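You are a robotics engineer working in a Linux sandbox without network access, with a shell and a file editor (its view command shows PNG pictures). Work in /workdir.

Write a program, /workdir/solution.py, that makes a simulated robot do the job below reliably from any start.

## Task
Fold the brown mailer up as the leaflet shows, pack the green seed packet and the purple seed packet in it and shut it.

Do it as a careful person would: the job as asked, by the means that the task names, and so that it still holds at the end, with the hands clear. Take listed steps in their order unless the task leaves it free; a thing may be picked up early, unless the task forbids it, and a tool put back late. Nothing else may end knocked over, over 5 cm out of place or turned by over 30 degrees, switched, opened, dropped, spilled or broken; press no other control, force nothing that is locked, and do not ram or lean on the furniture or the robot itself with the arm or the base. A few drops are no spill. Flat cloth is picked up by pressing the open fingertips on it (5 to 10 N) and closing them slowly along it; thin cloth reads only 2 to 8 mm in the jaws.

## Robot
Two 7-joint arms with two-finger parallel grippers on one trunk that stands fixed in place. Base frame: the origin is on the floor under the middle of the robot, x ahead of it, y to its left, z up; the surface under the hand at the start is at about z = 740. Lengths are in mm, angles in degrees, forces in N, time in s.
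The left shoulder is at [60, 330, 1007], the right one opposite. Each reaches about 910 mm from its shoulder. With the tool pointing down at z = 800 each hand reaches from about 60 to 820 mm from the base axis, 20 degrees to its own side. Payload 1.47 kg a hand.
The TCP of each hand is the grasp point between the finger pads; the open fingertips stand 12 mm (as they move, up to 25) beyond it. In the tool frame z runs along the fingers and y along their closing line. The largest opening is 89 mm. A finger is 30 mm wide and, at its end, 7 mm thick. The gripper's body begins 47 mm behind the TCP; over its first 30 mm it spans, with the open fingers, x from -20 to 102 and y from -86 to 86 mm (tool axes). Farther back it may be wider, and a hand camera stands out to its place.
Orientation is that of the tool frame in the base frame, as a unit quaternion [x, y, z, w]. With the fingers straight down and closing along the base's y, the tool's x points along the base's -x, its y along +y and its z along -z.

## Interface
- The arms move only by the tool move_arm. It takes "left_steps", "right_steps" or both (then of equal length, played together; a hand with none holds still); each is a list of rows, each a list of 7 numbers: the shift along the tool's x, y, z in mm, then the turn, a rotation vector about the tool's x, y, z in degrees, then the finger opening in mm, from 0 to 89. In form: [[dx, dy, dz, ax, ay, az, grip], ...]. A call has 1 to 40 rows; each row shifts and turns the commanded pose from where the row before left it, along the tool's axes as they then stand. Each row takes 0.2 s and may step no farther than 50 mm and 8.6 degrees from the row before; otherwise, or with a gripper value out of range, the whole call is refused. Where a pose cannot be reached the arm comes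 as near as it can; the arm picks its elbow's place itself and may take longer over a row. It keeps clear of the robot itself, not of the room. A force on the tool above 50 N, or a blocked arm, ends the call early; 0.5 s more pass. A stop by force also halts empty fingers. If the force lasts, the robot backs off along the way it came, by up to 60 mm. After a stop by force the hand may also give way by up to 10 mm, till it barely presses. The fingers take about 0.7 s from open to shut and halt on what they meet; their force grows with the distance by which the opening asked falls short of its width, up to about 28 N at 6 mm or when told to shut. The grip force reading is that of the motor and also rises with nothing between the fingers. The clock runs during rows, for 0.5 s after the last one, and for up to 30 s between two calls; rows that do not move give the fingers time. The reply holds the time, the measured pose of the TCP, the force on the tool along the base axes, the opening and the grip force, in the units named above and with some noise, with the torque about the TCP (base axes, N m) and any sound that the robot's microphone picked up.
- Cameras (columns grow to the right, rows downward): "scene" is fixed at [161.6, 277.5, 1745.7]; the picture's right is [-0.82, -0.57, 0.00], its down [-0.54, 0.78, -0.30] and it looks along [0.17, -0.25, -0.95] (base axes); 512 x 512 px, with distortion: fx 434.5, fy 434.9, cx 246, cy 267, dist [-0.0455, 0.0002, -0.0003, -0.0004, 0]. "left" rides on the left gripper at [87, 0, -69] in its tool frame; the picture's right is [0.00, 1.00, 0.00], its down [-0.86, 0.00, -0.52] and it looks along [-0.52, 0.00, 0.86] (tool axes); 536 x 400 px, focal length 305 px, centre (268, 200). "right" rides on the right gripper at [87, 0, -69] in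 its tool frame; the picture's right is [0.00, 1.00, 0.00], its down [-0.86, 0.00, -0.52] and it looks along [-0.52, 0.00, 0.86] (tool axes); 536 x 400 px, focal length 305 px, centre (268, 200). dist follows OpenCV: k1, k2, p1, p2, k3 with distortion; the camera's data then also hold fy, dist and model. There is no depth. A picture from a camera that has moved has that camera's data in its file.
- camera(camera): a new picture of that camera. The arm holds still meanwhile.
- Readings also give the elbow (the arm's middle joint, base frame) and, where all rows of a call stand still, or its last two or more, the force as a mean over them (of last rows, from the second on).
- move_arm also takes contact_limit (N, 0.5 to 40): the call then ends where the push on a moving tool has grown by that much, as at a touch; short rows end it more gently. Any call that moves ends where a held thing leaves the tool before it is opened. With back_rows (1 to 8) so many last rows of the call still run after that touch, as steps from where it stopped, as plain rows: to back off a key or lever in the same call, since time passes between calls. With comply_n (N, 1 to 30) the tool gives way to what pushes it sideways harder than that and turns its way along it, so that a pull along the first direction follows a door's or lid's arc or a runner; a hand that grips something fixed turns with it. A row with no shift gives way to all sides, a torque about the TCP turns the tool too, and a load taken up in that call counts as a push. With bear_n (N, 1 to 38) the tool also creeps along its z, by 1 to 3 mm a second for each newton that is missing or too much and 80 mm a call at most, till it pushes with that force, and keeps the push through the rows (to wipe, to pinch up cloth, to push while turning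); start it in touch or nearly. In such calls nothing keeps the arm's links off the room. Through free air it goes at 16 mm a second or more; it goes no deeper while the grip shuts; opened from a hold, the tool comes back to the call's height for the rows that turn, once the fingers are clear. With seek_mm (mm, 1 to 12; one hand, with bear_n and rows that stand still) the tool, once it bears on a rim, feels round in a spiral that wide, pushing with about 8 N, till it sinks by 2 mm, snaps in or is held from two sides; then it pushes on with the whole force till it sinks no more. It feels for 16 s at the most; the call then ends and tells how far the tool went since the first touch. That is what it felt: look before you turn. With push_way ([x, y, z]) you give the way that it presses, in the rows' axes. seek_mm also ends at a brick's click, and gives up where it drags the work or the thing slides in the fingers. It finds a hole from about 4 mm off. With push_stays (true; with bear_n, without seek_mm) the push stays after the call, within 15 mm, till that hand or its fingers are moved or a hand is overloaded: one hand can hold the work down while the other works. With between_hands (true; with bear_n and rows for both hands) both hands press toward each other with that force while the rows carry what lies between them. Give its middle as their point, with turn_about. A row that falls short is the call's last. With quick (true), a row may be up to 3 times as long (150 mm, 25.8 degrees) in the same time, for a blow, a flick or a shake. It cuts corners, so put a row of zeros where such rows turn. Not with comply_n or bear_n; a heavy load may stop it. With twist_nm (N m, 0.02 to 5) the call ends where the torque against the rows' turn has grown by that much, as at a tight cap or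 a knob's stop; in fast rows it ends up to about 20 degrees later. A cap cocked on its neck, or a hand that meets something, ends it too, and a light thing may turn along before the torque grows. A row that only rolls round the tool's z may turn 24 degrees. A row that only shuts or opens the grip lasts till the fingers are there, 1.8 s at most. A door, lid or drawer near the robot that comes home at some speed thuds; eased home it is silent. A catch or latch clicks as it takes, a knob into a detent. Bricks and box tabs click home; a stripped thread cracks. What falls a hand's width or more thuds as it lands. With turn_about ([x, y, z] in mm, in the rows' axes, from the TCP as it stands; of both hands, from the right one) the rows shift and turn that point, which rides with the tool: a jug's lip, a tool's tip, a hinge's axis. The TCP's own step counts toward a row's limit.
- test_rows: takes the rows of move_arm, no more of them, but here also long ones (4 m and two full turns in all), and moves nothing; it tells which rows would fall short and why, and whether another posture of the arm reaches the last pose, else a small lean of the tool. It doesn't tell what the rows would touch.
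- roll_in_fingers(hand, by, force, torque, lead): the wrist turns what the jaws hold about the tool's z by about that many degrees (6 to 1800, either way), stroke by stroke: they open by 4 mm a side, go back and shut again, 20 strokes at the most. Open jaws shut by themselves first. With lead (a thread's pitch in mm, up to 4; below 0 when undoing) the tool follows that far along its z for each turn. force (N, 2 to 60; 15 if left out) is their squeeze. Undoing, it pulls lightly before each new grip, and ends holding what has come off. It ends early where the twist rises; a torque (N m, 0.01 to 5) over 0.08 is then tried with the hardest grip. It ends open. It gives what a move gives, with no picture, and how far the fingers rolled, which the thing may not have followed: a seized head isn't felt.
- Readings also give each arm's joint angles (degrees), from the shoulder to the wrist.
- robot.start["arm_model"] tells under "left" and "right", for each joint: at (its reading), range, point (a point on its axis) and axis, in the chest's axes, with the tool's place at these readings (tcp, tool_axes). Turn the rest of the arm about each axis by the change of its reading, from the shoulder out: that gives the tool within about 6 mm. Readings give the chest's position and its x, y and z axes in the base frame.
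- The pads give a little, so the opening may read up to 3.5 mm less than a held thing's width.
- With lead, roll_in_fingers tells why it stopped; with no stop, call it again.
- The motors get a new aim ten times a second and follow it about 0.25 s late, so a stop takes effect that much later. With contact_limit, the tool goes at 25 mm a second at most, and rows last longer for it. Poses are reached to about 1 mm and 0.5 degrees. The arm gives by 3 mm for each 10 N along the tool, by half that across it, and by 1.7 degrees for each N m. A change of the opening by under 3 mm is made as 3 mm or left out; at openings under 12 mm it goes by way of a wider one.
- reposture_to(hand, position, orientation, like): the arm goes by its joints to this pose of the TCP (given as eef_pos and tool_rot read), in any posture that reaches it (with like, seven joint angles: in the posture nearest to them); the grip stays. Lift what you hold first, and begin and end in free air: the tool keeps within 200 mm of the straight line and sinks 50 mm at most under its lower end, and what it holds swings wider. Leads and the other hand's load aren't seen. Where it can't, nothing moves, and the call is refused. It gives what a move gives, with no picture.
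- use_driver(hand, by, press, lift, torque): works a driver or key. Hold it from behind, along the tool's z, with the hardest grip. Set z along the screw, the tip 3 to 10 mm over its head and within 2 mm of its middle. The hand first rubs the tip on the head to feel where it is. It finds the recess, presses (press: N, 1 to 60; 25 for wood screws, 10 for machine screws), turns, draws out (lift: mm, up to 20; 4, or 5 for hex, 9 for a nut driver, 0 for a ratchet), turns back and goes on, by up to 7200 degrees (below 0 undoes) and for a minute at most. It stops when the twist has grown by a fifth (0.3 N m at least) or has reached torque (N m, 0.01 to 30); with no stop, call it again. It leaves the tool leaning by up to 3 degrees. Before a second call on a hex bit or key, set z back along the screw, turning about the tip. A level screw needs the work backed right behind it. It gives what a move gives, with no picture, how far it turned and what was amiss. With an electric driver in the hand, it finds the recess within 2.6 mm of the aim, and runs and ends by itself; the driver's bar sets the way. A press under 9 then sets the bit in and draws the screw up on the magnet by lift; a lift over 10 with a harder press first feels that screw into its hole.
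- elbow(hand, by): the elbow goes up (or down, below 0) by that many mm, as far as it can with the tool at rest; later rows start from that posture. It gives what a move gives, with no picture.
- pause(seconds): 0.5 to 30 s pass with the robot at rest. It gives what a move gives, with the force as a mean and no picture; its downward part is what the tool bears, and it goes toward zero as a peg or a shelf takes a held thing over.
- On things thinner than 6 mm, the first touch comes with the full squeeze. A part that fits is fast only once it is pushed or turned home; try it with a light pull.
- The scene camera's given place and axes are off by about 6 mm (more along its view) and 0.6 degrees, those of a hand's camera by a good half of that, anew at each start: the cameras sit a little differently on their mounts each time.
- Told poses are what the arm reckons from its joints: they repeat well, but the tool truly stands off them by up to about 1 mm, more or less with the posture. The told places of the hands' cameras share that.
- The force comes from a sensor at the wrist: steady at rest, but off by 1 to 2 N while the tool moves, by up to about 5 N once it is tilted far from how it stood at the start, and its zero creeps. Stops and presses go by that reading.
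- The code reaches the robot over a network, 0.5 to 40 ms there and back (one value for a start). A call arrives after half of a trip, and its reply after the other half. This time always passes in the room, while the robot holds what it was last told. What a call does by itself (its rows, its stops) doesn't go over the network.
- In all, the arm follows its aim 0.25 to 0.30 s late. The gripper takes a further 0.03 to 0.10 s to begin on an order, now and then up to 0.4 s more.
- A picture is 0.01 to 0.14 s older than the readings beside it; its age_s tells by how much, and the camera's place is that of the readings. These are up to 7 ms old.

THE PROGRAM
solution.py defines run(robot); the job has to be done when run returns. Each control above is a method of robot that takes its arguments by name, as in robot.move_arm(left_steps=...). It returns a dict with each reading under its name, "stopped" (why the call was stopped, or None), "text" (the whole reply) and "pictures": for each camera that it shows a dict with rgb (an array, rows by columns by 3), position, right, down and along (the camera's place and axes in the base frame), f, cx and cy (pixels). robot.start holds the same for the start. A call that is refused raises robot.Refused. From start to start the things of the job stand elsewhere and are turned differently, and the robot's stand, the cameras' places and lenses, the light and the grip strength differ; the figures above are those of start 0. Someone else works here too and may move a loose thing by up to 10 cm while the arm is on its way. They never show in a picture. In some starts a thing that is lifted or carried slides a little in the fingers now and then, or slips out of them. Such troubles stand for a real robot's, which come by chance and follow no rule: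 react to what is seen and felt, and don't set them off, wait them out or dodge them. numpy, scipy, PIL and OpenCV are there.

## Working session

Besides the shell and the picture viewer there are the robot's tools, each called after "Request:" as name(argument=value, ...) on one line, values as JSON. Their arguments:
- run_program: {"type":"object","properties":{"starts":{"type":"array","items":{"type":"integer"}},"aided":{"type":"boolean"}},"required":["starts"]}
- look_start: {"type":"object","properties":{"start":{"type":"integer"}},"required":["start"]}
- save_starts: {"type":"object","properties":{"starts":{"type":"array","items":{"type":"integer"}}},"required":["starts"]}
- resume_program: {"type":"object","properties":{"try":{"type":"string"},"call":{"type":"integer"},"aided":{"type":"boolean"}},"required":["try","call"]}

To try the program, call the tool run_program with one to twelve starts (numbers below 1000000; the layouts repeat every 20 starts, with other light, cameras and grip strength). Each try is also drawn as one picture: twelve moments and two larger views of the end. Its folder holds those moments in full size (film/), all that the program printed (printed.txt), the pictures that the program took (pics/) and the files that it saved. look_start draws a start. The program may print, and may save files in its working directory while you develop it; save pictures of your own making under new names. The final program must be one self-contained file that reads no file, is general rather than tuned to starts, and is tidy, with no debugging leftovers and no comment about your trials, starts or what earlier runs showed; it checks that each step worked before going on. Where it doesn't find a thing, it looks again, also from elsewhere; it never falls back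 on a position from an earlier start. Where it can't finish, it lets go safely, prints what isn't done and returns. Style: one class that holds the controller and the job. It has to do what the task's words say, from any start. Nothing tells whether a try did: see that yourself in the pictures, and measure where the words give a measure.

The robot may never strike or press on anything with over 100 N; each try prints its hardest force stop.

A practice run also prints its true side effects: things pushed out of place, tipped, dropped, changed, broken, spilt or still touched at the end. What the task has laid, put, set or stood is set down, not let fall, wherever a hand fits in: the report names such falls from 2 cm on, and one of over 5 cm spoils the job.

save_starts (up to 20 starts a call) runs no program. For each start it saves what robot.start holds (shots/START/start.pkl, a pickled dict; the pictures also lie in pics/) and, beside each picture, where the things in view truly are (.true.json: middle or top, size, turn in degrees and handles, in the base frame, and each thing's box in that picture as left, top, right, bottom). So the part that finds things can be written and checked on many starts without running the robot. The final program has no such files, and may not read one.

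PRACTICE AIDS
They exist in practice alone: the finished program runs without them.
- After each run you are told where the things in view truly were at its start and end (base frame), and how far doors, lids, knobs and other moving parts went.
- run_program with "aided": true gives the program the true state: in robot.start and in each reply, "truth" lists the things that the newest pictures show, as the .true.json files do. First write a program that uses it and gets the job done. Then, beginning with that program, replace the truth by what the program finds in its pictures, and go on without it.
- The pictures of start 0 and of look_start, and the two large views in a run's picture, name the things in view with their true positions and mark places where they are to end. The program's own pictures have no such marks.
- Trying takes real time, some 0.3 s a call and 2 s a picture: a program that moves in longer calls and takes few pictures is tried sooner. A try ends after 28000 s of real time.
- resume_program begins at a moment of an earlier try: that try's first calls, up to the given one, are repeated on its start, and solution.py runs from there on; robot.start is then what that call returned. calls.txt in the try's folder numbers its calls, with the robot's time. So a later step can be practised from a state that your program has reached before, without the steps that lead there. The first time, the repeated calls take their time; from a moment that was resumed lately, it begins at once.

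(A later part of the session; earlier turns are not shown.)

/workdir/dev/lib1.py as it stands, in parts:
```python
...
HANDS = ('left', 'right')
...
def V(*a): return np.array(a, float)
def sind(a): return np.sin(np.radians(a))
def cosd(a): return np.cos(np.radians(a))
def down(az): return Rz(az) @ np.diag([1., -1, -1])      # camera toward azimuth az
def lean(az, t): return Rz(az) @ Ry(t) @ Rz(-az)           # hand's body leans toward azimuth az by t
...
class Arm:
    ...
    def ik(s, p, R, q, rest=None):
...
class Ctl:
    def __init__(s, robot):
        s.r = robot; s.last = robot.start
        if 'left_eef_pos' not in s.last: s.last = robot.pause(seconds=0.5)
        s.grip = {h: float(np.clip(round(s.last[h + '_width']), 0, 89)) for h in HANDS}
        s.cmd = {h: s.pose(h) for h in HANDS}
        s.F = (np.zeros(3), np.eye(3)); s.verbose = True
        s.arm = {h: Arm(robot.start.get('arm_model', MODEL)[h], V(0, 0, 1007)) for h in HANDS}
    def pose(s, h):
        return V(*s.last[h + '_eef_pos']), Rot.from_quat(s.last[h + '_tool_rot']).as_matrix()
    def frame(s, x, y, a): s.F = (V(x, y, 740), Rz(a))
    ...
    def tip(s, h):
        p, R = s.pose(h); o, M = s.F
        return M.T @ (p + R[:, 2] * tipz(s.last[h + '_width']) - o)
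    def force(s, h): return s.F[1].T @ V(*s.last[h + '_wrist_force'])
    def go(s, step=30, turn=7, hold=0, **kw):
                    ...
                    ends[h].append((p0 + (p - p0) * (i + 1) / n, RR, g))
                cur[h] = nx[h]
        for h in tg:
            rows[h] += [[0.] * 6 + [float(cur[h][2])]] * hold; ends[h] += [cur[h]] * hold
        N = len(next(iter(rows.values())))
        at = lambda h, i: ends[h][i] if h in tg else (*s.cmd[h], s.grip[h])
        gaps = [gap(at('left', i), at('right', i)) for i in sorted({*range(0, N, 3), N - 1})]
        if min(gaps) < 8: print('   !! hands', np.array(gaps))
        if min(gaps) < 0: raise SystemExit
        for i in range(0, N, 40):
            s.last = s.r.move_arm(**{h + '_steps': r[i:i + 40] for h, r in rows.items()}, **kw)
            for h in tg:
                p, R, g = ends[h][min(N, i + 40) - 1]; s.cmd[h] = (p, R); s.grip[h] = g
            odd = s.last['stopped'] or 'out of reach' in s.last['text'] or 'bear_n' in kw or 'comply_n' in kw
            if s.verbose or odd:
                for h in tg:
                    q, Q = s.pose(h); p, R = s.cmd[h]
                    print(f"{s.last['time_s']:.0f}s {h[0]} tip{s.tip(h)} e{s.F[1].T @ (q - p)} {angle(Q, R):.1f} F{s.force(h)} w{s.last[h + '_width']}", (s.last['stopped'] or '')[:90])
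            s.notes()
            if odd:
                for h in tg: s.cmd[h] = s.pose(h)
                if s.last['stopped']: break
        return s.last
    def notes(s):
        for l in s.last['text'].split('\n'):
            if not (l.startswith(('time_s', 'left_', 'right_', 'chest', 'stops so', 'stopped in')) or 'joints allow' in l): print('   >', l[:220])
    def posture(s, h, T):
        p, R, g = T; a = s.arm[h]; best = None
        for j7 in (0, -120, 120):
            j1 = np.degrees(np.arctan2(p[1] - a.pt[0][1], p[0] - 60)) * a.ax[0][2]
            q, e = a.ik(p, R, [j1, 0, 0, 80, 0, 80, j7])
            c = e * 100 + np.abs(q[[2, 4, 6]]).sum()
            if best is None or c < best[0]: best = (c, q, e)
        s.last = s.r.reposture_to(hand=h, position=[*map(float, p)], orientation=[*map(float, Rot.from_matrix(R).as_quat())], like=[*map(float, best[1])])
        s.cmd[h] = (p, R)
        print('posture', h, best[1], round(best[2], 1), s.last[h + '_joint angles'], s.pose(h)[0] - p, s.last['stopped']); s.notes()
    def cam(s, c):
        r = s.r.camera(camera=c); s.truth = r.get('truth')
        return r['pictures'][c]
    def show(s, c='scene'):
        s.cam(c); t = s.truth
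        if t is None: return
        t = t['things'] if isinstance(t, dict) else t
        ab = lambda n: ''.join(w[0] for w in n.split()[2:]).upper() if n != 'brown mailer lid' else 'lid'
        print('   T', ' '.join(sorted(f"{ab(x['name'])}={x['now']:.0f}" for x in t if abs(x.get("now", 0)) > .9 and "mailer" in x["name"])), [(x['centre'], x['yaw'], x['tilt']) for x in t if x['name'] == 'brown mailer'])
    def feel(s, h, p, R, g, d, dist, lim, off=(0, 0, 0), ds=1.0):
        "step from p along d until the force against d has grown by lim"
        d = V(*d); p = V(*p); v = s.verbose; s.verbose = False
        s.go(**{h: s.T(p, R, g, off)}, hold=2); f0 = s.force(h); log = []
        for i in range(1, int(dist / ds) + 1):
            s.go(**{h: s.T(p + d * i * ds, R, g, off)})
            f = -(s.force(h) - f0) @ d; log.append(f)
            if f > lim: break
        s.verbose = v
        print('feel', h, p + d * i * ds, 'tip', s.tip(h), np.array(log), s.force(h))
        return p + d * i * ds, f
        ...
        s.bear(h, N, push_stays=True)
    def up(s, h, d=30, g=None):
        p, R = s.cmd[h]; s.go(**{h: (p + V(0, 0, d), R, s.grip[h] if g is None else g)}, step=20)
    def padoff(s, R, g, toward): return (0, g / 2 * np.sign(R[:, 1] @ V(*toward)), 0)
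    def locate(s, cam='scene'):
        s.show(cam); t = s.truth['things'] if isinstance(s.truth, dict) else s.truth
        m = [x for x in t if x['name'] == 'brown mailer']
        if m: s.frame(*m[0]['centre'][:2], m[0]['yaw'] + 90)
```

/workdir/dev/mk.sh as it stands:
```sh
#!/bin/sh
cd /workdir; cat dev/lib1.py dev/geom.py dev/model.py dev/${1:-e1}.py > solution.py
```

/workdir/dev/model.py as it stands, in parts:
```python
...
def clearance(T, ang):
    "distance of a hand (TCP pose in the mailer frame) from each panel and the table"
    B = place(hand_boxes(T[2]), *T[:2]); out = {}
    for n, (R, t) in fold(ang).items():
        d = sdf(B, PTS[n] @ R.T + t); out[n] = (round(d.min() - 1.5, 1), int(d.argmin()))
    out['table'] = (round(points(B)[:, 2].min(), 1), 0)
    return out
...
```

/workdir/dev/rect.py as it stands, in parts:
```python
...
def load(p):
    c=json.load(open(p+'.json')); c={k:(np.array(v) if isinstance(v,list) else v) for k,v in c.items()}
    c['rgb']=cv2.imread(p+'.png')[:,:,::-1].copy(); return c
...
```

```bash
cd /workdir; python3 - <<'E'
s=open('dev/lib1.py').read()
a=s.index("    def feel(s"); b=s.index("    def up(s")
s=s[:a]+'''    def tare(s, h): s.zero[h] = V(*s.last[h + '_wrist_force'])
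    def shift(s, h, d, **kw):
        p, R = s.cmd[h]; return s.go(**{h: (p + s.F[1] @ V(*d), R, s.grip[h])}, **kw)
    def settle(s, h, F, C=(.2, .2, .28), tol=1.2, n=8, most=4):
        v = s.verbose; s.verbose = False; C = V(*C); log = []
        for i in range(n):
            e = (V(*F) - s.force(h)) * (C > 0); log.append(str(s.force(h)))
            if np.abs(e).max() < tol: break
            s.shift(h, np.clip(-C * e, -most, most))
        s.verbose = v; print('settle', h[0], i, 'tip', s.tip(h), *log[-4:])
        return np.abs(e).max() < tol
    def hold(s, h, p, R, g, N=25, z=3.0):
        C = np.array([(a * 15, b * (g / 2 + k), 0) for a in (-1, 1) for b in (-1, 1) for k in (0, 5)]) @ R.T
        low = C[C[:, 2] < C[:, 2].min() + .5].mean(0); q = V(*p, z) - low
        s.go(**{h: [s.T(q + V(0, 0, 25), R, g), s.T(q + V(0, 0, 5), R, g)]}); s.tare(h)
        s.shift(h, (0, 0, -7), step=4)
        s.settle(h, (0, 0, N), tol=2)
    def release(s, h, d=30):
        s.settle(h, (0, 0, 6), tol=3); s.up(h, d)
'''+s[b:]
s=s.replace("s.F[1].T @ V(*s.last[h + '_wrist_force'])","s.F[1].T @ (V(*s.last[h + '_wrist_force']) - s.zero[h])")
s=s.replace("s.verbose = True\n","s.verbose = True; s.zero = {h: np.zeros(3) for h in HANDS}\n",1)
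open('dev/lib1.py','w').write(s)
E
cat > dev/e3.py <<'E'
def lift(c, h, e, n, hinge, axis, R, top, N, W=89):
    "e: edge point; n: outward normal; hinge point and axis"
    n = V(*n, 0); off = c.padoff(R, W, n); e = V(*e, 0)
    c.go(**{h: [c.T(e + 6 * n + V(0, 0, 30), R, W, off), c.T(e + 6 * n + V(0, 0, 4), R, W, off)]}); c.tare(h)
    c.shift(h, (0, 0, -5), step=3); c.settle(h, (0, 0, 3.5), C=(0, 0, .28), tol=1)
    c.shift(h, -9 * n, step=3)
    v = c.verbose; c.verbose = False; log = []
    for i in range(8):
        f = c.force(h) @ n; log.append(c.force(h))
        if f > N - .7: break
        c.shift(h, -n * min(3, (N - f) * .7) + V(0, 0, np.clip(.2 * (c.force(h)[2] - 3.5), -.5, .5)))
    c.verbose = v; print('push', *log)
    p, Q = c.cmd[h]; d = e - V(*hinge, 0)
    way = [(p + c.F[1] @ (Rot.from_rotvec(V(*axis, 0) * a, degrees=True).apply(d) - d + V(0, 0, 1)), Q, W) for a in np.linspace(0, top, 6)[1:]]
    c.go(**{h: way}, step=20)
def fw(c):
    RL = lean(0, 45) @ down(0); RR = lean(180, 2.5) @ down(90)
    c.posture('right', c.T((-75, -30, 150), RR, 89))
    c.posture('left', c.T((60, 0, 150), RL, 89))
    c.hold('left', (42, 0), RL, 89, 25)
    lift(c, 'right', (-109, -30), (-1, 0), (-49, -30), (0, 1), RR, 42, 11)
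    c.show('right')
    def at(a, W=24, r=47):
        b = np.clip(90 - a, 0, 20); R = lean(180, b) @ down(90); off = c.padoff(R, W, (-1, 0, 0)); v = np.interp(a, (60, 120), (-30, 0))
        if a < 70: p = V(-49 - 60 * cosd(a), v, 60 * sind(a)) + 12 * V(sind(b), 0, -cosd(b))
        else: p = V(-49 - 1.5 * sind(a) - r * cosd(a), v, 1.5 - 1.5 * cosd(a) + r * sind(a))
        return c.T(p, R, W, off)
    c.shift('right', (-34, 0, -8), step=10); c.locate('right')
    T = at(15, 50); c.go(right=[(T[0] + V(-8, 0, 0), *T[1:]), T], step=8)
    c.go(right=[at(a, 50) for a in range(15, 71, 5)] + [at(a) for a in range(75, 141, 5)], step=8); c.show('right')
    for a in range(145, 175, 4):
        c.go(right=at(a), step=8); c.show('right')
        if np.linalg.norm(c.force('right')) > 18: break
    c.r.pause(seconds=30); c.show('right')
    c.go(right=[at(b) for b in range(a, 69, -10)], step=10); c.show('right')
    c.up('right', 80); c.release('left', 80); c.show('right')
def run(robot):
    c = Ctl(robot); c.frame(341, 143, 2.1)
    fw(c)
E
dev/mk.sh e3
```

```text
(no output)
```

Request:
run_program(starts=[7], aided=true)

```text
start 7: the program ran to its end; ended at 24 s after 21 calls; force stops 0; side effects: seed box is still touched; seed box front is still touched; seed box lid is still touched; picture: runs/018_start7/film.png
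truly, at the start (base frame, mm): brown mailer middle [341.0, 143.0, 741.0], turned -88.0 degrees; seed packet middle [246.0, -74.0, 749.0], turned -6.0 degrees; brown mailer inside top [345.0, 143.0, 743.0], turned -88.0 degrees; seed packet middle [463.0, -40.0, 749.0], turned -101.0 degrees; drive brush middle [436.0, -173.0, 769.0], turned -90.0 degrees; brown mailer left back ear middle [416.0, 242.0, 741.0], turned to 0.0 degrees (shut 90.0, open 0.0); brown mailer left lid wing middle [495.0, 238.0, 741.0], turned to 0.0 degrees (shut 90.0, open 0.0); brown mailer left wall top middle [336.0, 286.0, 741.0], turned to -0.0 degrees (shut 90.0, open 0.0); brown mailer left inner wall middle [335.0, 319.0, 741.0], turned to -0.0 degrees (shut 90.0, open 0.0); brown mailer left outer wall middle [337.0, 252.0, 741.0], turned to -0.0 degrees (shut 90.0, open 0.0); short brush middle [420.0, -241.0, 769.0], turned -90.0 degrees; divider middle [395.0, 511.0, 789.0], turned 0.0 degrees; roller rest middle [420.0, -206.0, 747.0], turned -90.0 degrees; brown mailer back wall middle [421.0, 146.0, 741.0], turned to -0.0 degrees (shut 90.0, open 0.0); brown mailer lid middle [499.0, 149.0, 741.0], turned to -0.0 degrees (shut 90.0, open 0.0); brown mailer right inner wall middle [348.0, -33.0, 741.0], turned to -0.0 degrees (shut 90.0, open 0.0)
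truly, at the end (base frame, mm): brown mailer middle [344.0, 143.0, 741.0], turned -87.0 degrees; brown mailer inside top [348.0, 143.0, 743.0], turned -87.0 degrees; seed packet middle [463.0, -40.0, 749.0], turned -101.0 degrees; brown mailer front wall middle [266.0, 139.0, 749.0], turned to 14.2 degrees (shut 90.0, open 0.0); brown mailer back wall middle [424.0, 146.0, 741.0], turned to 0.0 degrees (shut 90.0, open 0.0); brown mailer right front ear middle [272.0, 43.0, 749.0], turned to -0.0 degrees (shut 90.0, open 0.0); brown mailer right back ear middle [427.0, 50.0, 742.0], turned to 0.1 degrees (shut 90.0, open 0.0); brown mailer left back ear middle [418.0, 242.0, 742.0], turned to 0.1 degrees (shut 90.0, open 0.0); brown mailer right outer wall middle [349.0, 34.0, 742.0], turned to 0.5 degrees (shut 90.0, open 0.0); brown mailer left outer wall middle [339.0, 251.0, 742.0], turned to 0.6 degrees (shut 90.0, open 0.0); brown mailer lid middle [502.0, 150.0, 741.0], turned to -0.0 degrees (shut 90.0, open 0.0); brown mailer right wall top middle [351.0, 0.0, 742.0], turned to -0.0 degrees (shut 90.0, open 0.0); brown mailer right lid wing middle [505.0, 61.0, 742.0], turned to 0.1 degrees (shut 90.0, open 0.0); brown mailer left lid wing middle [497.0, 239.0, 742.0], turned to 0.0 degrees (shut 90.0, open 0.0); brown mailer left wall top middle [338.0, 285.0, 742.0], turned to -0.0 degrees (shut 90.0, open 0.0); brown mailer right inner wall middle [352.0, -33.0, 742.0], turned to -0.0 degrees (shut 90.0, open 0.0)
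truly, parts that move: brown mailer left back ear turns from 90 (shut) to 0 (open) degrees: 0 at the start, 0 to 0.1 on the way, 0.1 at the end; brown mailer left lid wing turns from 90 (shut) to 0 (open) degrees: 0 at the start, 0 to 0 on the way, 0 at the end; brown mailer left wall top turns from 90 (shut) to 0 (open) degrees: -0 at the start, -0 to -0 on the way, -0 at the end; brown mailer left inner wall turns from 90 (shut) to 0 (open) degrees: -0 at the start, -0 to -0 on the way, -0 at the end; brown mailer left outer wall turns from 90 (shut) to 0 (open) degrees: -0 at the start, -0 to 0.6 on the way, 0.6 at the end; brown mailer back wall turns from 90 (shut) to 0 (open) degrees: -0 at the start, -0 to -0 on the way, 0 at the end; brown mailer lid turns from 90 (shut) to 0 (open) degrees: -0 at the start, -0 to -0 on the way, -0 at the end; brown mailer right inner wall turns from 90 (shut) to 0 (open) degrees: -0 at the start, -0 to -0 on the way, -0 at the end
posture right [ 65.8   6.6  -0.1 120.5  -2.8  51.8 -24.6] 0.0 [58.5, 6.7, 7.5, 120.4, -4.1, 52.0, -23.7] [-0.1 -0.1 -0.2] None
posture left [18.6 24.7 -0.1 99.3 14.6 98.9 17.1] 0.0 [18.2, 24.5, 0.4, 99.4, 14.3, 98.7, 17.3] [0.1 0.1 0.1] None
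9s l tip[31.4 -0.3 19. ] e[ 0.1 -0.4  0.4] 0.3 F[ 1.2 -1.6 -0.6] w88.9 
10s l tip[31.8 -0.4 13.6] e[ 0.3 -0.4  2.1] 1.0 F[-0.7  0.3  3.9] w88.9 
settle l 6 tip [32.  -0.3 12.7] [-4.1  2.7 22.8] [-3.8  1.7 25.5] [-2.6  0.3 24.9] [-1.2  1.  24.5]
16s r tip[-71.2 -30.    5.5] e[-0.7  0.  -0.4] 0.2 F[-0.2 -0.1  0.3] w88.9 
17s r tip[-71.1 -29.6   2.4] e[-0.6  0.4  1.5] 0.1 F[-0.1 -0.2  2.1] w88.9 
settle r 1 tip [-71.  -29.6   2.2] [-0.1 -0.2  2.1] [-1.   0.2  3.6]
19s r tip[-64.2 -29.    2.3] e[-2.5  1.   1.6] 0.4 F[-4.  -0.7  4.5] w89.3 
push [-4.  -0.7  4.5] [-6.8 -0.2  3.6] [-10.6  -0.4   4.6]
22s r tip[-46.5 -30.3  41.5] e[-6.2 -0.2 -0.6] 0.8 F[-7.7 -1.5  1.8] w89.3 
   T FW=40 [([344.0, 143.0, 741.0], -87.0, 0)]
23s r tip[-74.3 -30.5  34.8] e[-0.1 -0.5  0.9] 0.1 F[ 0.2 -0.1 -0.4] w88.9 
   T FW=15 [([344.0, 143.0, 741.0], -87.0, 0)]
24s r tip[-80.6 -30.4  13.8] e[-1.1 -0.4  1. ] 0.3 F[-1.7 -0.6 -0.3] w50.5 
   !! hands [62.9 61.6 59.4 56.7 57.9 24.3 12.1  0.2 -4.9 -5.9]
```

```bash
cd /workdir; cat > dev/dry.py <<'E'
"""dry.py EXP [func]: runs an experiment on a fake robot (kinematics only)"""
import sys, pickle, numpy as np
src=''.join(open(f'/workdir/dev/{n}.py').read() for n in ('lib1','geom','model',sys.argv[1]))
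G={}; exec(src,G); Rot=G['Rot']; V=G['V']
class Fake:
    dry=True
    def __init__(s):
        st=pickle.load(open('/workdir/shots/7/start.pkl','rb')); s.start=st; s.t=0
        s.P={h:[V(*st[h+'_eef_pos']),Rot.from_quat(st[h+'_tool_rot']).as_matrix(),89.] for h in G['HANDS']}
    def rep(s):
        d={'stopped':None,'text':'','time_s':s.t}
        for h,(p,R,g) in s.P.items():
            d.update({h+'_eef_pos':p,h+'_tool_rot':Rot.from_matrix(R).as_quat(),h+'_width':g,h+'_wrist_force':[0,0,0],h+'_wrist_torque':[0,0,0],h+'_joint angles':[0]*7,h+'_finger_force':0})
        return d
    def move_arm(s,left_steps=None,right_steps=None,**k):
        for h,rows in (('left',left_steps),('right',right_steps)):
            for r in rows or []:
                p,R,g=s.P[h]; s.P[h]=[p+R@V(*r[:3]),R@Rot.from_rotvec(r[3:6],degrees=True).as_matrix(),r[6]]
        s.t+=.5+.2*len(left_steps or right_steps); return s.rep()
    def reposture_to(s,hand,position,orientation,like=None):
        s.P[hand][:2]=V(*position),Rot.from_quat(orientation).as_matrix(); s.t+=3; return s.rep()
    def pause(s,seconds): s.t+=seconds; return s.rep()
    def camera(s,camera): return {'pictures':{camera:None}}
G['run'](Fake())
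E
python3 - <<'E'
s=open('/workdir/dev/lib1.py').read()
s=s.replace("        v = s.verbose; s.verbose = False; C = V(*C); log = []","        if s.dry: return True\n        v = s.verbose; s.verbose = False; C = V(*C); log = []")
s=s.replace("s.verbose = True; ","s.dry = hasattr(robot, 'dry') and robot.dry is True; s.verbose = not s.dry; ")
s=s.replace("        if min(gaps) < 0: raise","        if min(gaps) < 0 and not s.dry: raise")
s=s.replace("        s.show(cam); t =","        if s.dry: return\n        s.show(cam); t =")
s+='''    def check(s, h, ang, T=None, lim=6, tag=''):
        p, R, g = T or (*s.cmd[h], s.grip[h]); o, M = s.F
        cl = clearance((M.T @ (p - o), M.T @ R, g), ang)
        print('   clear', tag, h[0], {k: (float(v[0]), v[1]) for k, v in cl.items() if v[0] < lim})
'''
open('/workdir/dev/lib1.py','w').write(s)
s=open('/workdir/dev/e3.py').read()
s=s.replace("b = np.clip(90 - a, 0, 20);","b = 20;").replace("    for i in range(8):\n        f = c.force(h) @ n","    for i in range(0 if c.dry else 8):\n        f = c.force(h) @ n")
s=s.replace("range(145, 175, 4)","range(145, 162, 4)").replace("RR, 42, 11)","RR, 48, 11)")
open('/workdir/dev/e3.py','w').write(s)
E
python3 dev/dry.py e3
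```

```text
posture right [ 65.8   6.6  -0.1 120.5  -2.8  51.8 -24.6] 0.0 [0, 0, 0, 0, 0, 0, 0] [0. 0. 0.] None
   > 
posture left [18.6 24.7 -0.1 99.3 14.6 98.9 17.1] 0.0 [0, 0, 0, 0, 0, 0, 0] [0. 0. 0.] None
   > 
   > 
   > 
   > 
   > 
   > 
push
   > 
   > 
   > 
   > 
   > 
   > 
   > 
   > 
   > 
   > 
   > 
   > 
```

```bash
cd /workdir; sed -i "s/            if not (l.startswith/            if l and not (l.startswith/" dev/lib1.py
python3 - <<'E'
s=open('/workdir/dev/e3.py').read()
s=s[:s.index("def run(robot)")]
s+='''def bw(c):
    RL = lean(90, 25) @ down(90); RR = lean(20, 2.5) @ down(110)
    c.go(left=[c.T((80, 160, 130), lean(0, 20) @ down(45), 60), c.T((0, 170, 80), RL, 60)])
    c.hold('left', (0, 172), RL, 60, 22)
    c.go(right=[c.T((-50, 0, 140), down(90), 89), c.T((150, 60, 100), RR, 89)])
    lift(c, 'right', (188, 91), (.94, .35), (49, 91), (0, -1), RR, 45, 7)
    c.show('right')
    c.shift('right', (55, 0, -40), step=15); c.up('right', 60); c.locate('right')
    R = lean(0, 20) @ down(90); off = c.padoff(R, 12, (-1, 0, 0))
    def at(a, r, v): return c.T((49 + r * cosd(a) + 1.5 * sind(a), v, 1.5 + r * sind(a) - 1.5 * cosd(a)), R, 0, off)
    c.go(right=[c.T((215, 92, 90), R, 0), c.T((215, 92, 14), R, 0), at(6, 125, 92)])
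    c.go(right=[at(a, 125, 92) for a in range(10, 111, 5)], step=15); c.show('right')
    c.go(right=[at(a, np.interp(a, (110, 135), (125, 47)), np.interp(a, (110, 130), (92, 15))) for a in range(110, 141, 5)], step=15); c.show('right')
    for a in range(145, 162, 4):
        c.go(right=at(a, 47, 15), step=8); c.show('right')
        if np.linalg.norm(c.force('right')) > 18: break
    c.r.pause(seconds=30); c.show('right')
    c.go(right=[at(b, 47, 15) for b in range(a, 119, -10)] + [at(b, 47 + (120 - b) * 2, 15) for b in range(110, 59, -10)], step=15); c.show('right')
    c.release('left', 80); c.up('right', 120); c.show('right')
def run(robot):
    c = Ctl(robot); c.frame(341, 143, 2.1)
    fw(c); bw(c)
'''
open('/workdir/dev/e3.py','w').write(s)
E
python3 dev/dry.py e3; dev/mk.sh e3
```

```text
posture right [ 65.8   6.6  -0.1 120.5  -2.8  51.8 -24.6] 0.0 [0, 0, 0, 0, 0, 0, 0] [0. 0. 0.] None
posture left [18.6 24.7 -0.1 99.3 14.6 98.9 17.1] 0.0 [0, 0, 0, 0, 0, 0, 0] [0. 0. 0.] None
push
push
```

Request:
run_program(starts=[7], aided=true)

```text
start 7: the program ran to its end; ended at 152 s after 93 calls; force stops 0; side effects: none; picture: runs/019_start7/film.png
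truly, at the start (base frame, mm): brown mailer middle [341.0, 143.0, 741.0], turned -88.0 degrees; seed packet middle [246.0, -74.0, 749.0], turned -6.0 degrees; brown mailer inside top [345.0, 143.0, 743.0], turned -88.0 degrees; seed packet middle [463.0, -40.0, 749.0], turned -101.0 degrees; drive brush middle [436.0, -173.0, 769.0], turned -90.0 degrees; brown mailer left back ear middle [416.0, 242.0, 741.0], turned to 0.0 degrees (shut 90.0, open 0.0); brown mailer left lid wing middle [495.0, 238.0, 741.0], turned to 0.0 degrees (shut 90.0, open 0.0); brown mailer left wall top middle [336.0, 286.0, 741.0], turned to -0.0 degrees (shut 90.0, open 0.0); brown mailer left inner wall middle [335.0, 319.0, 741.0], turned to -0.0 degrees (shut 90.0, open 0.0); brown mailer left outer wall middle [337.0, 252.0, 741.0], turned to -0.0 degrees (shut 90.0, open 0.0); short brush middle [420.0, -241.0, 769.0], turned -90.0 degrees; divider middle [395.0, 511.0, 789.0], turned 0.0 degrees; roller rest middle [420.0, -206.0, 747.0], turned -90.0 degrees; brown mailer back wall middle [421.0, 146.0, 741.0], turned to -0.0 degrees (shut 90.0, open 0.0); brown mailer lid middle [499.0, 149.0, 741.0], turned to -0.0 degrees (shut 90.0, open 0.0); brown mailer right inner wall middle [348.0, -33.0, 741.0], turned to -0.0 degrees (shut 90.0, open 0.0)
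truly, at the end (base frame, mm): brown mailer middle [340.0, 143.0, 747.0], turned -88.0 degrees; seed packet middle [246.0, -74.0, 749.0], turned -6.0 degrees; brown mailer inside top [344.0, 143.0, 748.0], turned -88.0 degrees; seed packet middle [463.0, -40.0, 749.0], turned -101.0 degrees; brown mailer left inner wall middle [335.0, 318.0, 747.0], turned to 0.4 degrees (shut 90.0, open 0.0); brown mailer left wall top middle [336.0, 285.0, 747.0], turned to -0.4 degrees (shut 90.0, open 0.0); brown mailer left front ear middle [280.0, 233.0, 783.0], turned to -34.8 degrees (shut 90.0, open 0.0); brown mailer left outer wall middle [337.0, 252.0, 747.0], turned to 0.0 degrees (shut 90.0, open 0.0); brown mailer left back ear middle [415.0, 241.0, 742.0], turned to 0.1 degrees (shut 90.0, open 0.0); brown mailer lid middle [497.0, 147.0, 742.0], turned to -1.4 degrees (shut 90.0, open 0.0); brown mailer back wall middle [420.0, 145.0, 742.0], turned to 7.6 degrees (shut 90.0, open 0.0); brown mailer front wall middle [295.0, 141.0, 783.0], turned to 89.9 degrees (shut 90.0, open 0.0); brown mailer left lid wing middle [494.0, 236.0, 743.0], turned to 0.9 degrees (shut 90.0, open 0.0); brown mailer tuck flap middle [571.0, 149.0, 742.0], turned to 0.1 degrees (shut 90.0, open 0.0); brown mailer right lid wing middle [500.0, 58.0, 742.0], turned to 0.0 degrees (shut 90.0, open 0.0); brown mailer right back ear middle [421.0, 49.0, 742.0], turned to 0.3 degrees (shut 90.0, open 0.0)
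truly, parts that move: brown mailer left back ear turns from 90 (shut) to 0 (open) degrees: 0 at the start, 0 to 0.1 on the way, 0.1 at the end; brown mailer left lid wing turns from 90 (shut) to 0 (open) degrees: 0 at the start, 0 to 5.9 on the way, 0.9 at the end; brown mailer left wall top turns from 90 (shut) to 0 (open) degrees: -0 at the start, -0.7 to -0 on the way, -0.4 at the end; brown mailer left inner wall turns from 90 (shut) to 0 (open) degrees: -0 at the start, -0 to 0.8 on the way, 0.4 at the end; brown mailer left outer wall turns from 90 (shut) to 0 (open) degrees: -0 at the start, -0 to 0.6 on the way, 0 at the end; brown mailer back wall turns from 90 (shut) to 0 (open) degrees: -0 at the start, -0 to 33.6 on the way, 7.6 at the end; brown mailer lid turns from 90 (shut) to 0 (open) degrees: -0 at the start, -1.6 to 14.3 on the way, -1.4 at the end; brown mailer right inner wall turns from 90 (shut) to 0 (open) degrees: -0 at the start, -0 to -0 on the way, -0 at the end
.1] 0.3 F[ 0.   0.1 -0.6] w88.9 
   T BW=7 FW=90 LFE=-35 LLW=1 lid=-2 [([339.0, 143.0, 742.0], -88.0, 0)]
101s r tip[158.8  75.1 106.4] e[-27.7 -16.5  96.8] 27.4 F[-0.1  0.1 -0.7] w0.0 
   > right hand out of reach, approached as far as the arm can: row 1 (row 1: the arm is stretched; short by 17.0 mm and 7.0 degrees)
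102s r tip[158.4  75.2 104.6] e[137.8 -16.4 -11.4] 27.0 F[ 0.   0.1 -0.7] w0.0 
   > right hand out of reach, approached as far as the arm can: row 1 (row 1: the arm is stretched; short by 12.0 mm and 3.0 degrees)
   T BW=7 FW=90 LFE=-35 LLW=1 lid=-2 [([339.0, 143.0, 742.0], -88.0, 0)]
107s r tip[19.2 14.3 32. ] e[-0.3 -0.8  1.1] 0.4 F[ 0.   0.3 -0.4] w0.0 
   T BW=7 FW=90 LFE=-35 LLW=1 RFE=-35 lid=-2 [([339.0, 143.0, 742.0], -88.0, 0)]
108s r tip[15.8 14.6 28.9] e[-1.1 -0.3  1.2] 0.3 F[ 0.   0.3 -0.5] w0.0 
   T BW=7 FW=90 LFE=-35 LLW=1 RFE=-35 lid=-2 [([339.0, 143.0, 742.0], -88.0, 0)]
108s r tip[14.3 14.6 25.6] e[-0.7 -0.4  0.6] 0.4 F[-0.2  0.4 -0.4] w0.0 
   T BW=7 FW=90 LFE=-35 LLW=1 RFE=-35 lid=-2 [([339.0, 143.0, 742.0], -88.0, 0)]
109s r tip[12.6 14.6 22.8] e[-0.7 -0.4  0.6] 0.4 F[ 0.1  0.3 -0.4] w0.0 
   T BW=7 FW=90 LFE=-35 LLW=1 RFE=-35 lid=-2 [([339.0, 143.0, 742.0], -88.0, 0)]
110s r tip[10.8 14.6 20.2] e[-1.  -0.4  0.9] 0.4 F[ 0.   0.4 -0.4] w0.0 
   T BW=7 FW=90 LFE=-35 RFE=-35 lid=-2 [([339.0, 143.0, 742.0], -88.0, 0)]
111s r tip[10.4 14.2 17.1] e[-0.2 -0.7  0.9] 0.3 F[ 0.2  0.2 -0.2] w0.0 
   T BW=7 FW=90 LFE=-35 RFE=-35 lid=-2 [([339.0, 143.0, 742.0], -88.0, 0)]
   T BW=7 FW=90 LFE=-35 RFE=-35 lid=-2 [([340.0, 143.0, 742.0], -88.0, 0)]
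146s r tip[129.9  14.5 141.8] e[-9.5 -0.5 -1.6] 0.2 F[-0.3  0.5 -0.1] w0.0 
   > right hand out of reach, approached as far as the arm can: row 19 (row 19: the arm is stretched; short by 10.0 mm and 0.0 degrees)
   T BW=7 FW=90 LFE=-35 lid=-2 [([340.0, 143.0, 742.0], -88.0, 0)]
148s l tip[ -0.4 156.4   9.3] e[1.7 0.6 2.9] 0.1 F[-0.7 -0.5  2.8] w60.4 stopped in row 1 (left hand): the held thing left the tool; the commanded pose is now the 
settle l 3 tip [ -0.4 156.4   9.2] [-3.2  0.5 23.9] [ 0.4  1.2 13.4] [-0.7 -0.5  2.8] [-1.2 -0.4  4.2]
150s l tip[ -0.7 156.6  88.6] e[-0.2  0.4  0.2] 0.2 F[-0.  -0.2  0. ] w60.0 
152s r tip[127.8  13.3 149.8] e[  -2.    -1.2 -112. ] 0.2 F[-0.4  0.4 -0.3] w0.0 
   > right hand out of reach, approached as far as the arm can: row 1 (row 1: the arm is stretched; short by 11.0 mm and 0.0 degrees)
   T BW=8 FW=90 LFE=-35 lid=-1 [([340.0, 143.0, 747.0], -88.0, 7)]
```

```bash
cd /workdir; head -60 runs/019_start7/printed.txt | cut -c1-200; cat runs/019_start7/calls.txt | sed -n 45,62p | cut -c1-120
```

```text
posture right [ 65.8   6.6  -0.1 120.5  -2.8  51.8 -24.6] 0.0 [58.5, 6.7, 7.5, 120.4, -4.1, 52.0, -23.7] [-0.1 -0.1 -0.2] None
posture left [18.6 24.7 -0.1 99.3 14.6 98.9 17.1] 0.0 [18.2, 24.5, 0.4, 99.4, 14.3, 98.7, 17.3] [0.1 0.1 0.1] None
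9s l tip[31.4 -0.3 19. ] e[ 0.1 -0.4  0.4] 0.3 F[ 1.2 -1.6 -0.6] w88.9 
10s l tip[31.8 -0.4 13.5] e[ 0.3 -0.4  2. ] 1.0 F[-0.9  0.5  3.9] w88.9 
settle l 6 tip [32.  -0.3 12.7] [-2.9  1.2 22.4] [-3.8  1.7 25.6] [-2.6  0.3 24.8] [-1.2  1.1 24.5]
16s r tip[-71.3 -30.2   5.8] e[-0.8 -0.2 -0.1] 0.2 F[-0.2 -0.1  0.3] w88.9 
17s r tip[-70.9 -29.5   2.4] e[-0.4  0.5  1.5] 0.1 F[-0.  -0.4  2.2] w88.9 
settle r 1 tip [-70.9 -29.5   2.2] [-0.  -0.4  2.2] [-0.9  0.2  3.8]
19s r tip[-64.  -28.9   2.3] e[-2.3  1.1  1.6] 0.4 F[-4.5  0.3  4.3] w89.3 
push [-4.5  0.3  4.3] [-6.8  0.1  3.8] [-10.4  -0.3   4.9]
22s r tip[-42.1 -30.2  46. ] e[-6.2 -0.2 -0.5] 1.0 F[-8.2 -2.2  3.3] w89.3 
   T FW=46 [([344.0, 142.0, 741.0], -87.0, 0)]
23s r tip[-70.5 -30.3  38.4] e[-0.8 -0.3  0.1] 0.1 F[ 0.1  0.2 -0.4] w88.9 
   T FW=18 [([344.0, 142.0, 741.0], -87.0, 0)]
24s r tip[-80.1 -30.4  13.5] e[-0.8 -0.4  0.7] 0.2 F[-0.1 -0.1 -0.5] w50.2 
30s r tip[-3.6 -0.1 39.1] e[-0.8 -0.1  2.2] 0.4 F[-3.6 -2.8  3.3] w24.3 
   T FW=136 LFE=-2 RFE=-2 [([344.0, 142.0, 741.0], -87.0, 0)]
31s r tip[-1.7  0.  36.9] e[-1.4  0.1  3.1] 0.5 F[-4.6 -4.5  6.4] w24.3 
   T FW=139 LFE=-7 RFE=-7 [([344.0, 142.0, 741.0], -87.0, 0)]
32s r tip[-0.5  0.2 35.4] e[-2.1  0.3  4.3] 0.5 F[-5.  -5.1  7.7] w24.3 
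   T FW=142 LFE=-14 RFE=-14 [([344.0, 142.0, 741.0], -87.0, 0)]
   !! hands [7.9]
33s r tip[ 0.9 -0.2 34. ] e[-2.4 -0.1  5.7] 0.5 F[-6.1 -5.3  9.9] w24.7 
   T FW=144 LFE=-19 RFE=-19 [([344.0, 142.0, 741.0], -87.0, 0)]
   !! hands [6.9]
34s r tip[ 2.2  0.  31.7] e[-2.4  0.1  6.5] 0.7 F[-8.  -7.6 12.7] w24.7 
   T FW=147 LFE=-28 RFE=-28 [([344.0, 142.0, 741.0], -87.0, 0)]
   !! hands [6.5]
34s r tip[ 2.3  0.  28.7] e[-3.6  0.1  6.4] 0.7 F[-9.4 -8.3 14.1] w25.5 
   T FW=150 LFE=-38 RFE=-38 [([344.0, 143.0, 741.0], -87.0, 0)]
   T FW=156 LFE=-62 RFE=-62 [([344.0, 143.0, 741.0], -87.0, 0)]
   !! hands [ 6.5 23.2 47.3 64.9]
67s r tip[-55.  -24.6  49.7] e[-0.5 -0.   0.2] 0.1 F[ 0.1 -0.1 -0.5] w23.9 
   T FW=90 LFE=-35 RFE=-35 [([344.0, 143.0, 741.0], -87.0, 0)]
69s r tip[-55.1 -24.4 130.1] e[-0.6  0.1  0.6] 0.2 F[ 0.2 -0.3 -0.4] w23.9 
settle l 2 tip [30.1  1.4 13.3] [ 1.8  0.4 22.3] [ 3.7 -1.1 11.8] [2.7 0.1 7.5]
72s l tip[25.8  2.5 89.6] e[0.2 0.  0.1] 0.0 F[-0.3  0.2 -0.4] w88.9 
   T FW=90 LFE=-35 RFE=-35 [([343.0, 143.0, 742.0], -87.0, 0)]
76s l tip[ -0.2 169.5  79.5] e[-0.2 -0.5 -0.4] 0.3 F[-2.   1.6  0. ] w60.0 
77s l tip[  0.1 157.9  14.4] e[ 0.1 -0.4  0. ] 0.3 F[-1.6  1.7  0.3] w60.0 
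78s l tip[  0.4 158.3   9.4] e[ 0.4 -0.1  1.9] 0.2 F[-2.  -0.3  6.5] w60.4 
settle l 7 tip [  0.  158.1   8.3] [-2.1 -1.1 20.2] [-2.1 -1.8 22.6] [-2.3 -1.8 22.4] [-0.8  0.  19. ]
86s r tip[148.7  60.4 100.2] e[-1.2  0.4  0.2] 0.3 F[0.  0.3 0. ] w88.9 
88s r tip[151.   78.2   6.3] e[-0.8  0.3  0.4] 0.3 F[0.2 0.1 0.6] w88.9 
89s r tip[151.5  78.8   2.4] e[-0.4  0.9  1.5] 0.3 F[-1.1  0.8  1.8] w88.9 
settle r 4 tip [151.6  78.8   2.3] [-0.7  0.4  2.4] [-0.9  0.5  2.4] [-0.8  0.4  2.4] [-0.3  0.5  3. ]
93s r tip[146.7  74.4   2. ] e[ 3.2 -0.4  2.3] 0.7 F[5.7 2.3 2. ] w89.3 
push [5.7 2.3 2. ] [5.6 2.1 1.9] [6.4 2.8 1.3]
97s r tip[104.4  72.6 100.1] e[ 2.8 -1.7  1.9] 0.6 F[4.7 1.1 1.5] w88.9 
   T BW=34 FW=90 LFE=-35 LLW=6 lid=14 [([339.0, 143.0, 742.0], -89.0, 0)]
99s r tip[155.3  73.6  58. ] e[-1.2 -0.7 -0.2] 0.3 F[ 0.   0.3 -0.5] w88.9 
100s r tip[155.3  74.4 118.1] e[-1.2  0.1 -0.1] 0.3 F[ 0.   0.1 -0.6] w88.9 
   T BW=7 FW=90 LFE=-35 LLW=1 lid=-2 [([339.0, 143.0, 742.0], -88.0, 0)]
101s r tip[158.8  75.1 106.4] e[-27.7 -16.5  96.8] 27.4 F[-0.1  0.1 -0.7] w0.0 
   > right hand out of reach, approached as far as the arm can: row 1 (row 1: the arm is stretched; short by 17.0 mm and 7.0 degrees)
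102s r tip[158.4  75.2 104.6] e[137.8 -16.4 -11.4] 27.0 F[ 0.   0.1 -0.7] w0.0 
   > right hand out of reach, approached as far as the arm can: row 1 (row 1: the arm is stretched; short by 12.0 mm and 3.0 degrees)
   T BW=7 FW=90 LFE=-35 LLW=1 lid=-2 [([339.0, 143.0, 742.0], -88.0, 0)]
107s r tip[19.2 14.3 32. ] e[-0.3 -0.8  1.1] 0.4 F[ 0.   0.3 -0.4] w0.0 
   T BW=7 FW=90 LFE=-35 LLW=1 RFE=-35 lid=-2 [([339.0, 143.0, 742.0], -88.0, 0)]
45 77.7 s move_arm
46 78.4 s move_arm
47 79.1 s move_arm
48 79.9 s move_arm
49 80.6 s move_arm
50 81.4 s move_arm
51 82.1 s move_arm
52 82.9 s move_arm
53 83.6 s move_arm
54 86.4 s move_arm
55 87.7 s move_arm
56 88.7 s move_arm
57 89.4 s move_arm
58 90.2 s move_arm
59 90.9 s move_arm
60 91.6 s move_arm
61 93.0 s move_arm
62 93.7 s move_arm
```

```bash
cd /workdir; python3 - <<'E'
import json,glob,numpy as np
for s in range(20):
    T={}
    P=[]
    for f in glob.glob(f'shots/{s}/pics/*.true.json'):
        for t in json.load(open(f))['things']:
            if t['name']=='seed packet':
                k=(t['centre'][0],t['centre'][1],t['yaw'])
                if k not in P: P.append(k)
            T[t['name']]=t
    g=lambda n:(T[n]['centre'][:2] if n in T else None)
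    m=T.get('brown mailer')
    print(s,'mailer',g('brown mailer'),m and m['yaw']+90,'rest',g('roller rest'),'brush',g('drive brush'),'div',g('divider'),'pk',sorted(P))
E
```

```text
0 mailer [304.0, 152.0] -1.0 rest None brush [436.0, -173.0] div [395.0, 511.0] pk [(263.0, -120.0, 107.0), (455.0, -80.0, -162.0)]
1 mailer [348.0, 59.0] -11.0 rest [420.0, -406.0] brush [436.0, -373.0] div [395.0, 311.0] pk [(435.0, -174.0, 148.0), (543.0, -213.0, -51.0)]
2 mailer [457.0, 101.0] 26.0 rest [520.0, -306.0] brush [536.0, -273.0] div [495.0, 411.0] pk [(386.0, -119.0, -129.0), (605.0, -161.0, 127.0)]
3 mailer [352.0, 25.0] 36.0 rest [420.0, -406.0] brush [436.0, -373.0] div None pk [(311.0, -291.0, 109.0), (497.0, -255.0, 69.0)]
4 mailer [373.0, 126.0] 12.0 rest None brush [436.0, -273.0] div [395.0, 411.0] pk [(265.0, -90.0, -85.0), (440.0, -169.0, 63.0)]
5 mailer [425.0, 211.0] 32.0 rest [470.0, -206.0] brush [486.0, -173.0] div [445.0, 511.0] pk [(438.0, -33.0, -47.0), (561.0, -67.0, 110.0)]
6 mailer [354.0, 115.0] -20.0 rest None brush None div [395.0, 361.0] pk [(273.0, -160.0, -71.0), (501.0, -171.0, -14.0)]
7 mailer [341.0, 143.0] 2.0 rest [420.0, -206.0] brush [436.0, -173.0] div [395.0, 511.0] pk [(246.0, -74.0, -6.0), (463.0, -40.0, -101.0)]
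8 mailer [431.0, 212.0] 7.0 rest None brush [486.0, -173.0] div [445.0, 511.0] pk [(424.0, -56.0, -110.0), (561.0, -26.0, -49.0)]
9 mailer [308.0, 130.0] 12.0 rest [420.0, -306.0] brush [436.0, -273.0] div None pk [(331.0, -199.0, -78.0), (491.0, -76.0, 168.0)]
10 mailer [436.0, 16.0] -13.0 rest None brush None div None pk [(452.0, -254.0, 145.0), (622.0, -222.0, 75.0)]
11 mailer [420.0, 81.0] -29.0 rest [470.0, -356.0] brush [486.0, -323.0] div None pk [(352.0, -237.0, 80.0), (517.0, -215.0, 7.0)]
12 mailer [486.0, 199.0] -30.0 rest [520.0, -256.0] brush [536.0, -223.0] div [495.0, 461.0] pk [(462.0, -54.0, 60.0), (583.0, -117.0, 165.0)]
13 mailer [366.0, 72.0] 10.0 rest None brush [436.0, -373.0] div [395.0, 311.0] pk [(300.0, -214.0, -75.0), (564.0, -177.0, -65.0)]
14 mailer [407.0, 93.0] -28.0 rest None brush None div None pk [(383.0, -242.0, 110.0), (493.0, -173.0, -152.0)]
15 mailer [470.0, 44.0] 61.0 rest [470.0, -406.0] brush [486.0, -373.0] div [445.0, 311.0] pk [(344.0, -164.0, 121.0), (634.0, -220.0, 38.0)]
16 mailer [494.0, 169.0] -3.0 rest [520.0, -256.0] brush [536.0, -223.0] div [495.0, 461.0] pk [(372.0, -124.0, -171.0), (583.0, -93.0, 162.0)]
17 mailer [439.0, 147.0] 60.0 rest None brush [536.0, -273.0] div [495.0, 411.0] pk [(397.0, -29.0, -14.0), (516.0, -104.0, 104.0)]
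18 mailer [428.0, 153.0] -24.0 rest [520.0, -306.0] brush [536.0, -273.0] div [495.0, 411.0] pk [(389.0, -178.0, -167.0), (552.0, -143.0, 121.0)]
19 mailer [499.0, 180.0] 42.0 rest None brush [536.0, -173.0] div [495.0, 511.0] pk [(348.0, -120.0, -13.0), (525.0, -46.0, -79.0)]
```

```bash
cd /workdir; sed -n 36,45p runs/019_start7/calls.txt
python3 - <<'E'
s=open('/workdir/dev/dry.py').read()
s=s.replace("    def rep(s):","""        s.arm={h:G['Arm'](st['arm_model'][h],V(0,0,1007)) for h in G['HANDS']}; s.q={h:V(*st[h+'_joint angles']) for h in G['HANDS']}; s.n=0
    def track(s,h):
        q,e=s.arm[h].ik(*s.P[h][:2],s.q[h]); s.q[h]=q; m=np.minimum(q-s.arm[h].lim[:,0],s.arm[h].lim[:,1]-q)
        if e>1 or m.min()<8: print('   IK',h,s.n,s.P[h][0],q,round(e,1))
    def rep(s):""")
s=s.replace("        s.t+=.5+","            if rows: s.track(h)\n        s.n+=1; s.t+=.5+")
s=s.replace("s.t+=3;","s.t+=3; s.q[hand]=V(*like); s.n+=1;")
open('/workdir/dev/dry.py','w').write(s)

s=open('/workdir/dev/lib1.py').read()
a=s.index("        for i in range(0, N, 40):"); b=s.index("    def notes")
s=s[:a]+'''        for i in range(0, N, 40):
            s.last = s.r.move_arm(**{h + '_steps': r[i:i + 40] for h, r in rows.items()}, **kw)
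            for h in tg:
                p, R, g = ends[h][min(N, i + 40) - 1]; s.cmd[h] = (p, R); s.grip[h] = g
            odd = s.last['stopped'] or 'out of reach' in s.last['text'] or 'bear_n' in kw or 'comply_n' in kw
            if s.verbose or odd:
                for h in tg:
                    q, Q = s.pose(h); p, R = s.cmd[h]
                    print(f"{s.last['time_s']:.0f}s {h[0]} tip{s.tip(h)} e{s.F[1].T @ (q - p)} F{s.force(h)} w{s.last[h + '_width']}", (s.last['stopped'] or '')[:70])
            s.notes()
            if odd:
                for h in tg: s.cmd[h] = s.pose(h)
                if 'out of reach' in s.last['text']: raise SystemExit
                if s.last['stopped']: break
        return s.last
'''+s[b:]
s=s.replace("        print('posture', h, best[1], round(best[2], 1), s.last[h + '_joint angles'], s.pose(h)[0] - p, s.last['stopped']); s.notes()","        s.notes()")
open('/workdir/dev/lib1.py','w').write(s)

s=open('/workdir/dev/e3.py').read()
s=s[:s.index("def bw(c)")]
s=s.replace("for a in np.linspace(0, top, 6)[1:]]","for a in np.linspace(0, top, int(top / 9) + 1)[1:]]").replace("- d + V(0, 0, 1))","- d + V(0, 0, np.interp(a, (50, 85), (1, -12))))")
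s+='''SIDE = {1: 'left', -1: 'right'}
def bw(c, s=-1):
    A, B = SIDE[s], SIDE[-s]
    RL = lean(90 * s, 25) @ down(90 * s); RR = lean(20 * s, 2.5) @ down(20 * s + 90 * s)
    c.posture(A, c.T((0, 172 * s, 130), RL, 60))
    c.hold(A, (0, 172 * s), RL, 60, 20)
    c.posture(B, c.T((150, 70 * s, 100), RR, 89))
    lift(c, B, (188, 91 * s), (.94, .35 * s), (49, 91 * s), (0, -1), RR, 105, 7)
    c.show(B)
    c.go(**{B: [c.T((75, 85 * s, 130), RR, 89), c.T((100, 85 * s, 170), RR, 89), c.T((130, 85 * s, 200), RR, 89)]}); c.locate(B)
    def at(a, r, v):
        R = lean(0, np.interp(a, (50, 100), (0, 20))) @ down(90 * s); off = c.padoff(R, 12, (-1, 0, 0))
        return c.T((49 + r * cosd(a) + 1.5 * sind(a), v * s, 1.5 + r * sind(a) - 1.5 * cosd(a)), R, 0, off)
    T = at(32, 125, 92)
    c.go(**{B: [(T[0] + V(25, 0, 130), *T[1:]), (T[0] + V(25, 0, 0), *T[1:]), T]})
    c.go(**{B: [at(a, 120, 92) for a in range(35, 111, 5)]}, step=15); c.show(B)
    c.go(**{B: [at(a, np.interp(a, (110, 135), (120, 47)), np.interp(a, (110, 130), (92, 15))) for a in range(110, 141, 5)]}, step=15); c.show(B)
    for a in range(145, 162, 4):
        c.go(**{B: at(a, 47, 15)}, step=8); c.show(B)
        if np.linalg.norm(c.force(B)) > 12: break
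    for i in range(4): c.r.pause(seconds=30); c.show(B)
    c.go(**{B: [at(b, 47, 15) for b in range(a, 129, -10)] + [at(b, 47 + (130 - b) * 3.5, 15) for b in range(120, 69, -10)]}, step=15); c.show(B)
    c.release(A, 80); c.up(B, 40); c.show(B)
def run(robot):
    c = Ctl(robot); c.frame(343, 143, 3)
    bw(c)
'''
open('/workdir/dev/e3.py','w').write(s)
E
python3 dev/dry.py e3; dev/mk.sh e3
```

```text
36 67.4 s move_arm
37 67.4 s camera
38 68.8 s move_arm
39 69.5 s move_arm
40 70.3 s move_arm
41 71.8 s move_arm
42 71.8 s camera
43 75.6 s move_arm
44 76.7 s move_arm
45 77.7 s move_arm
push
```

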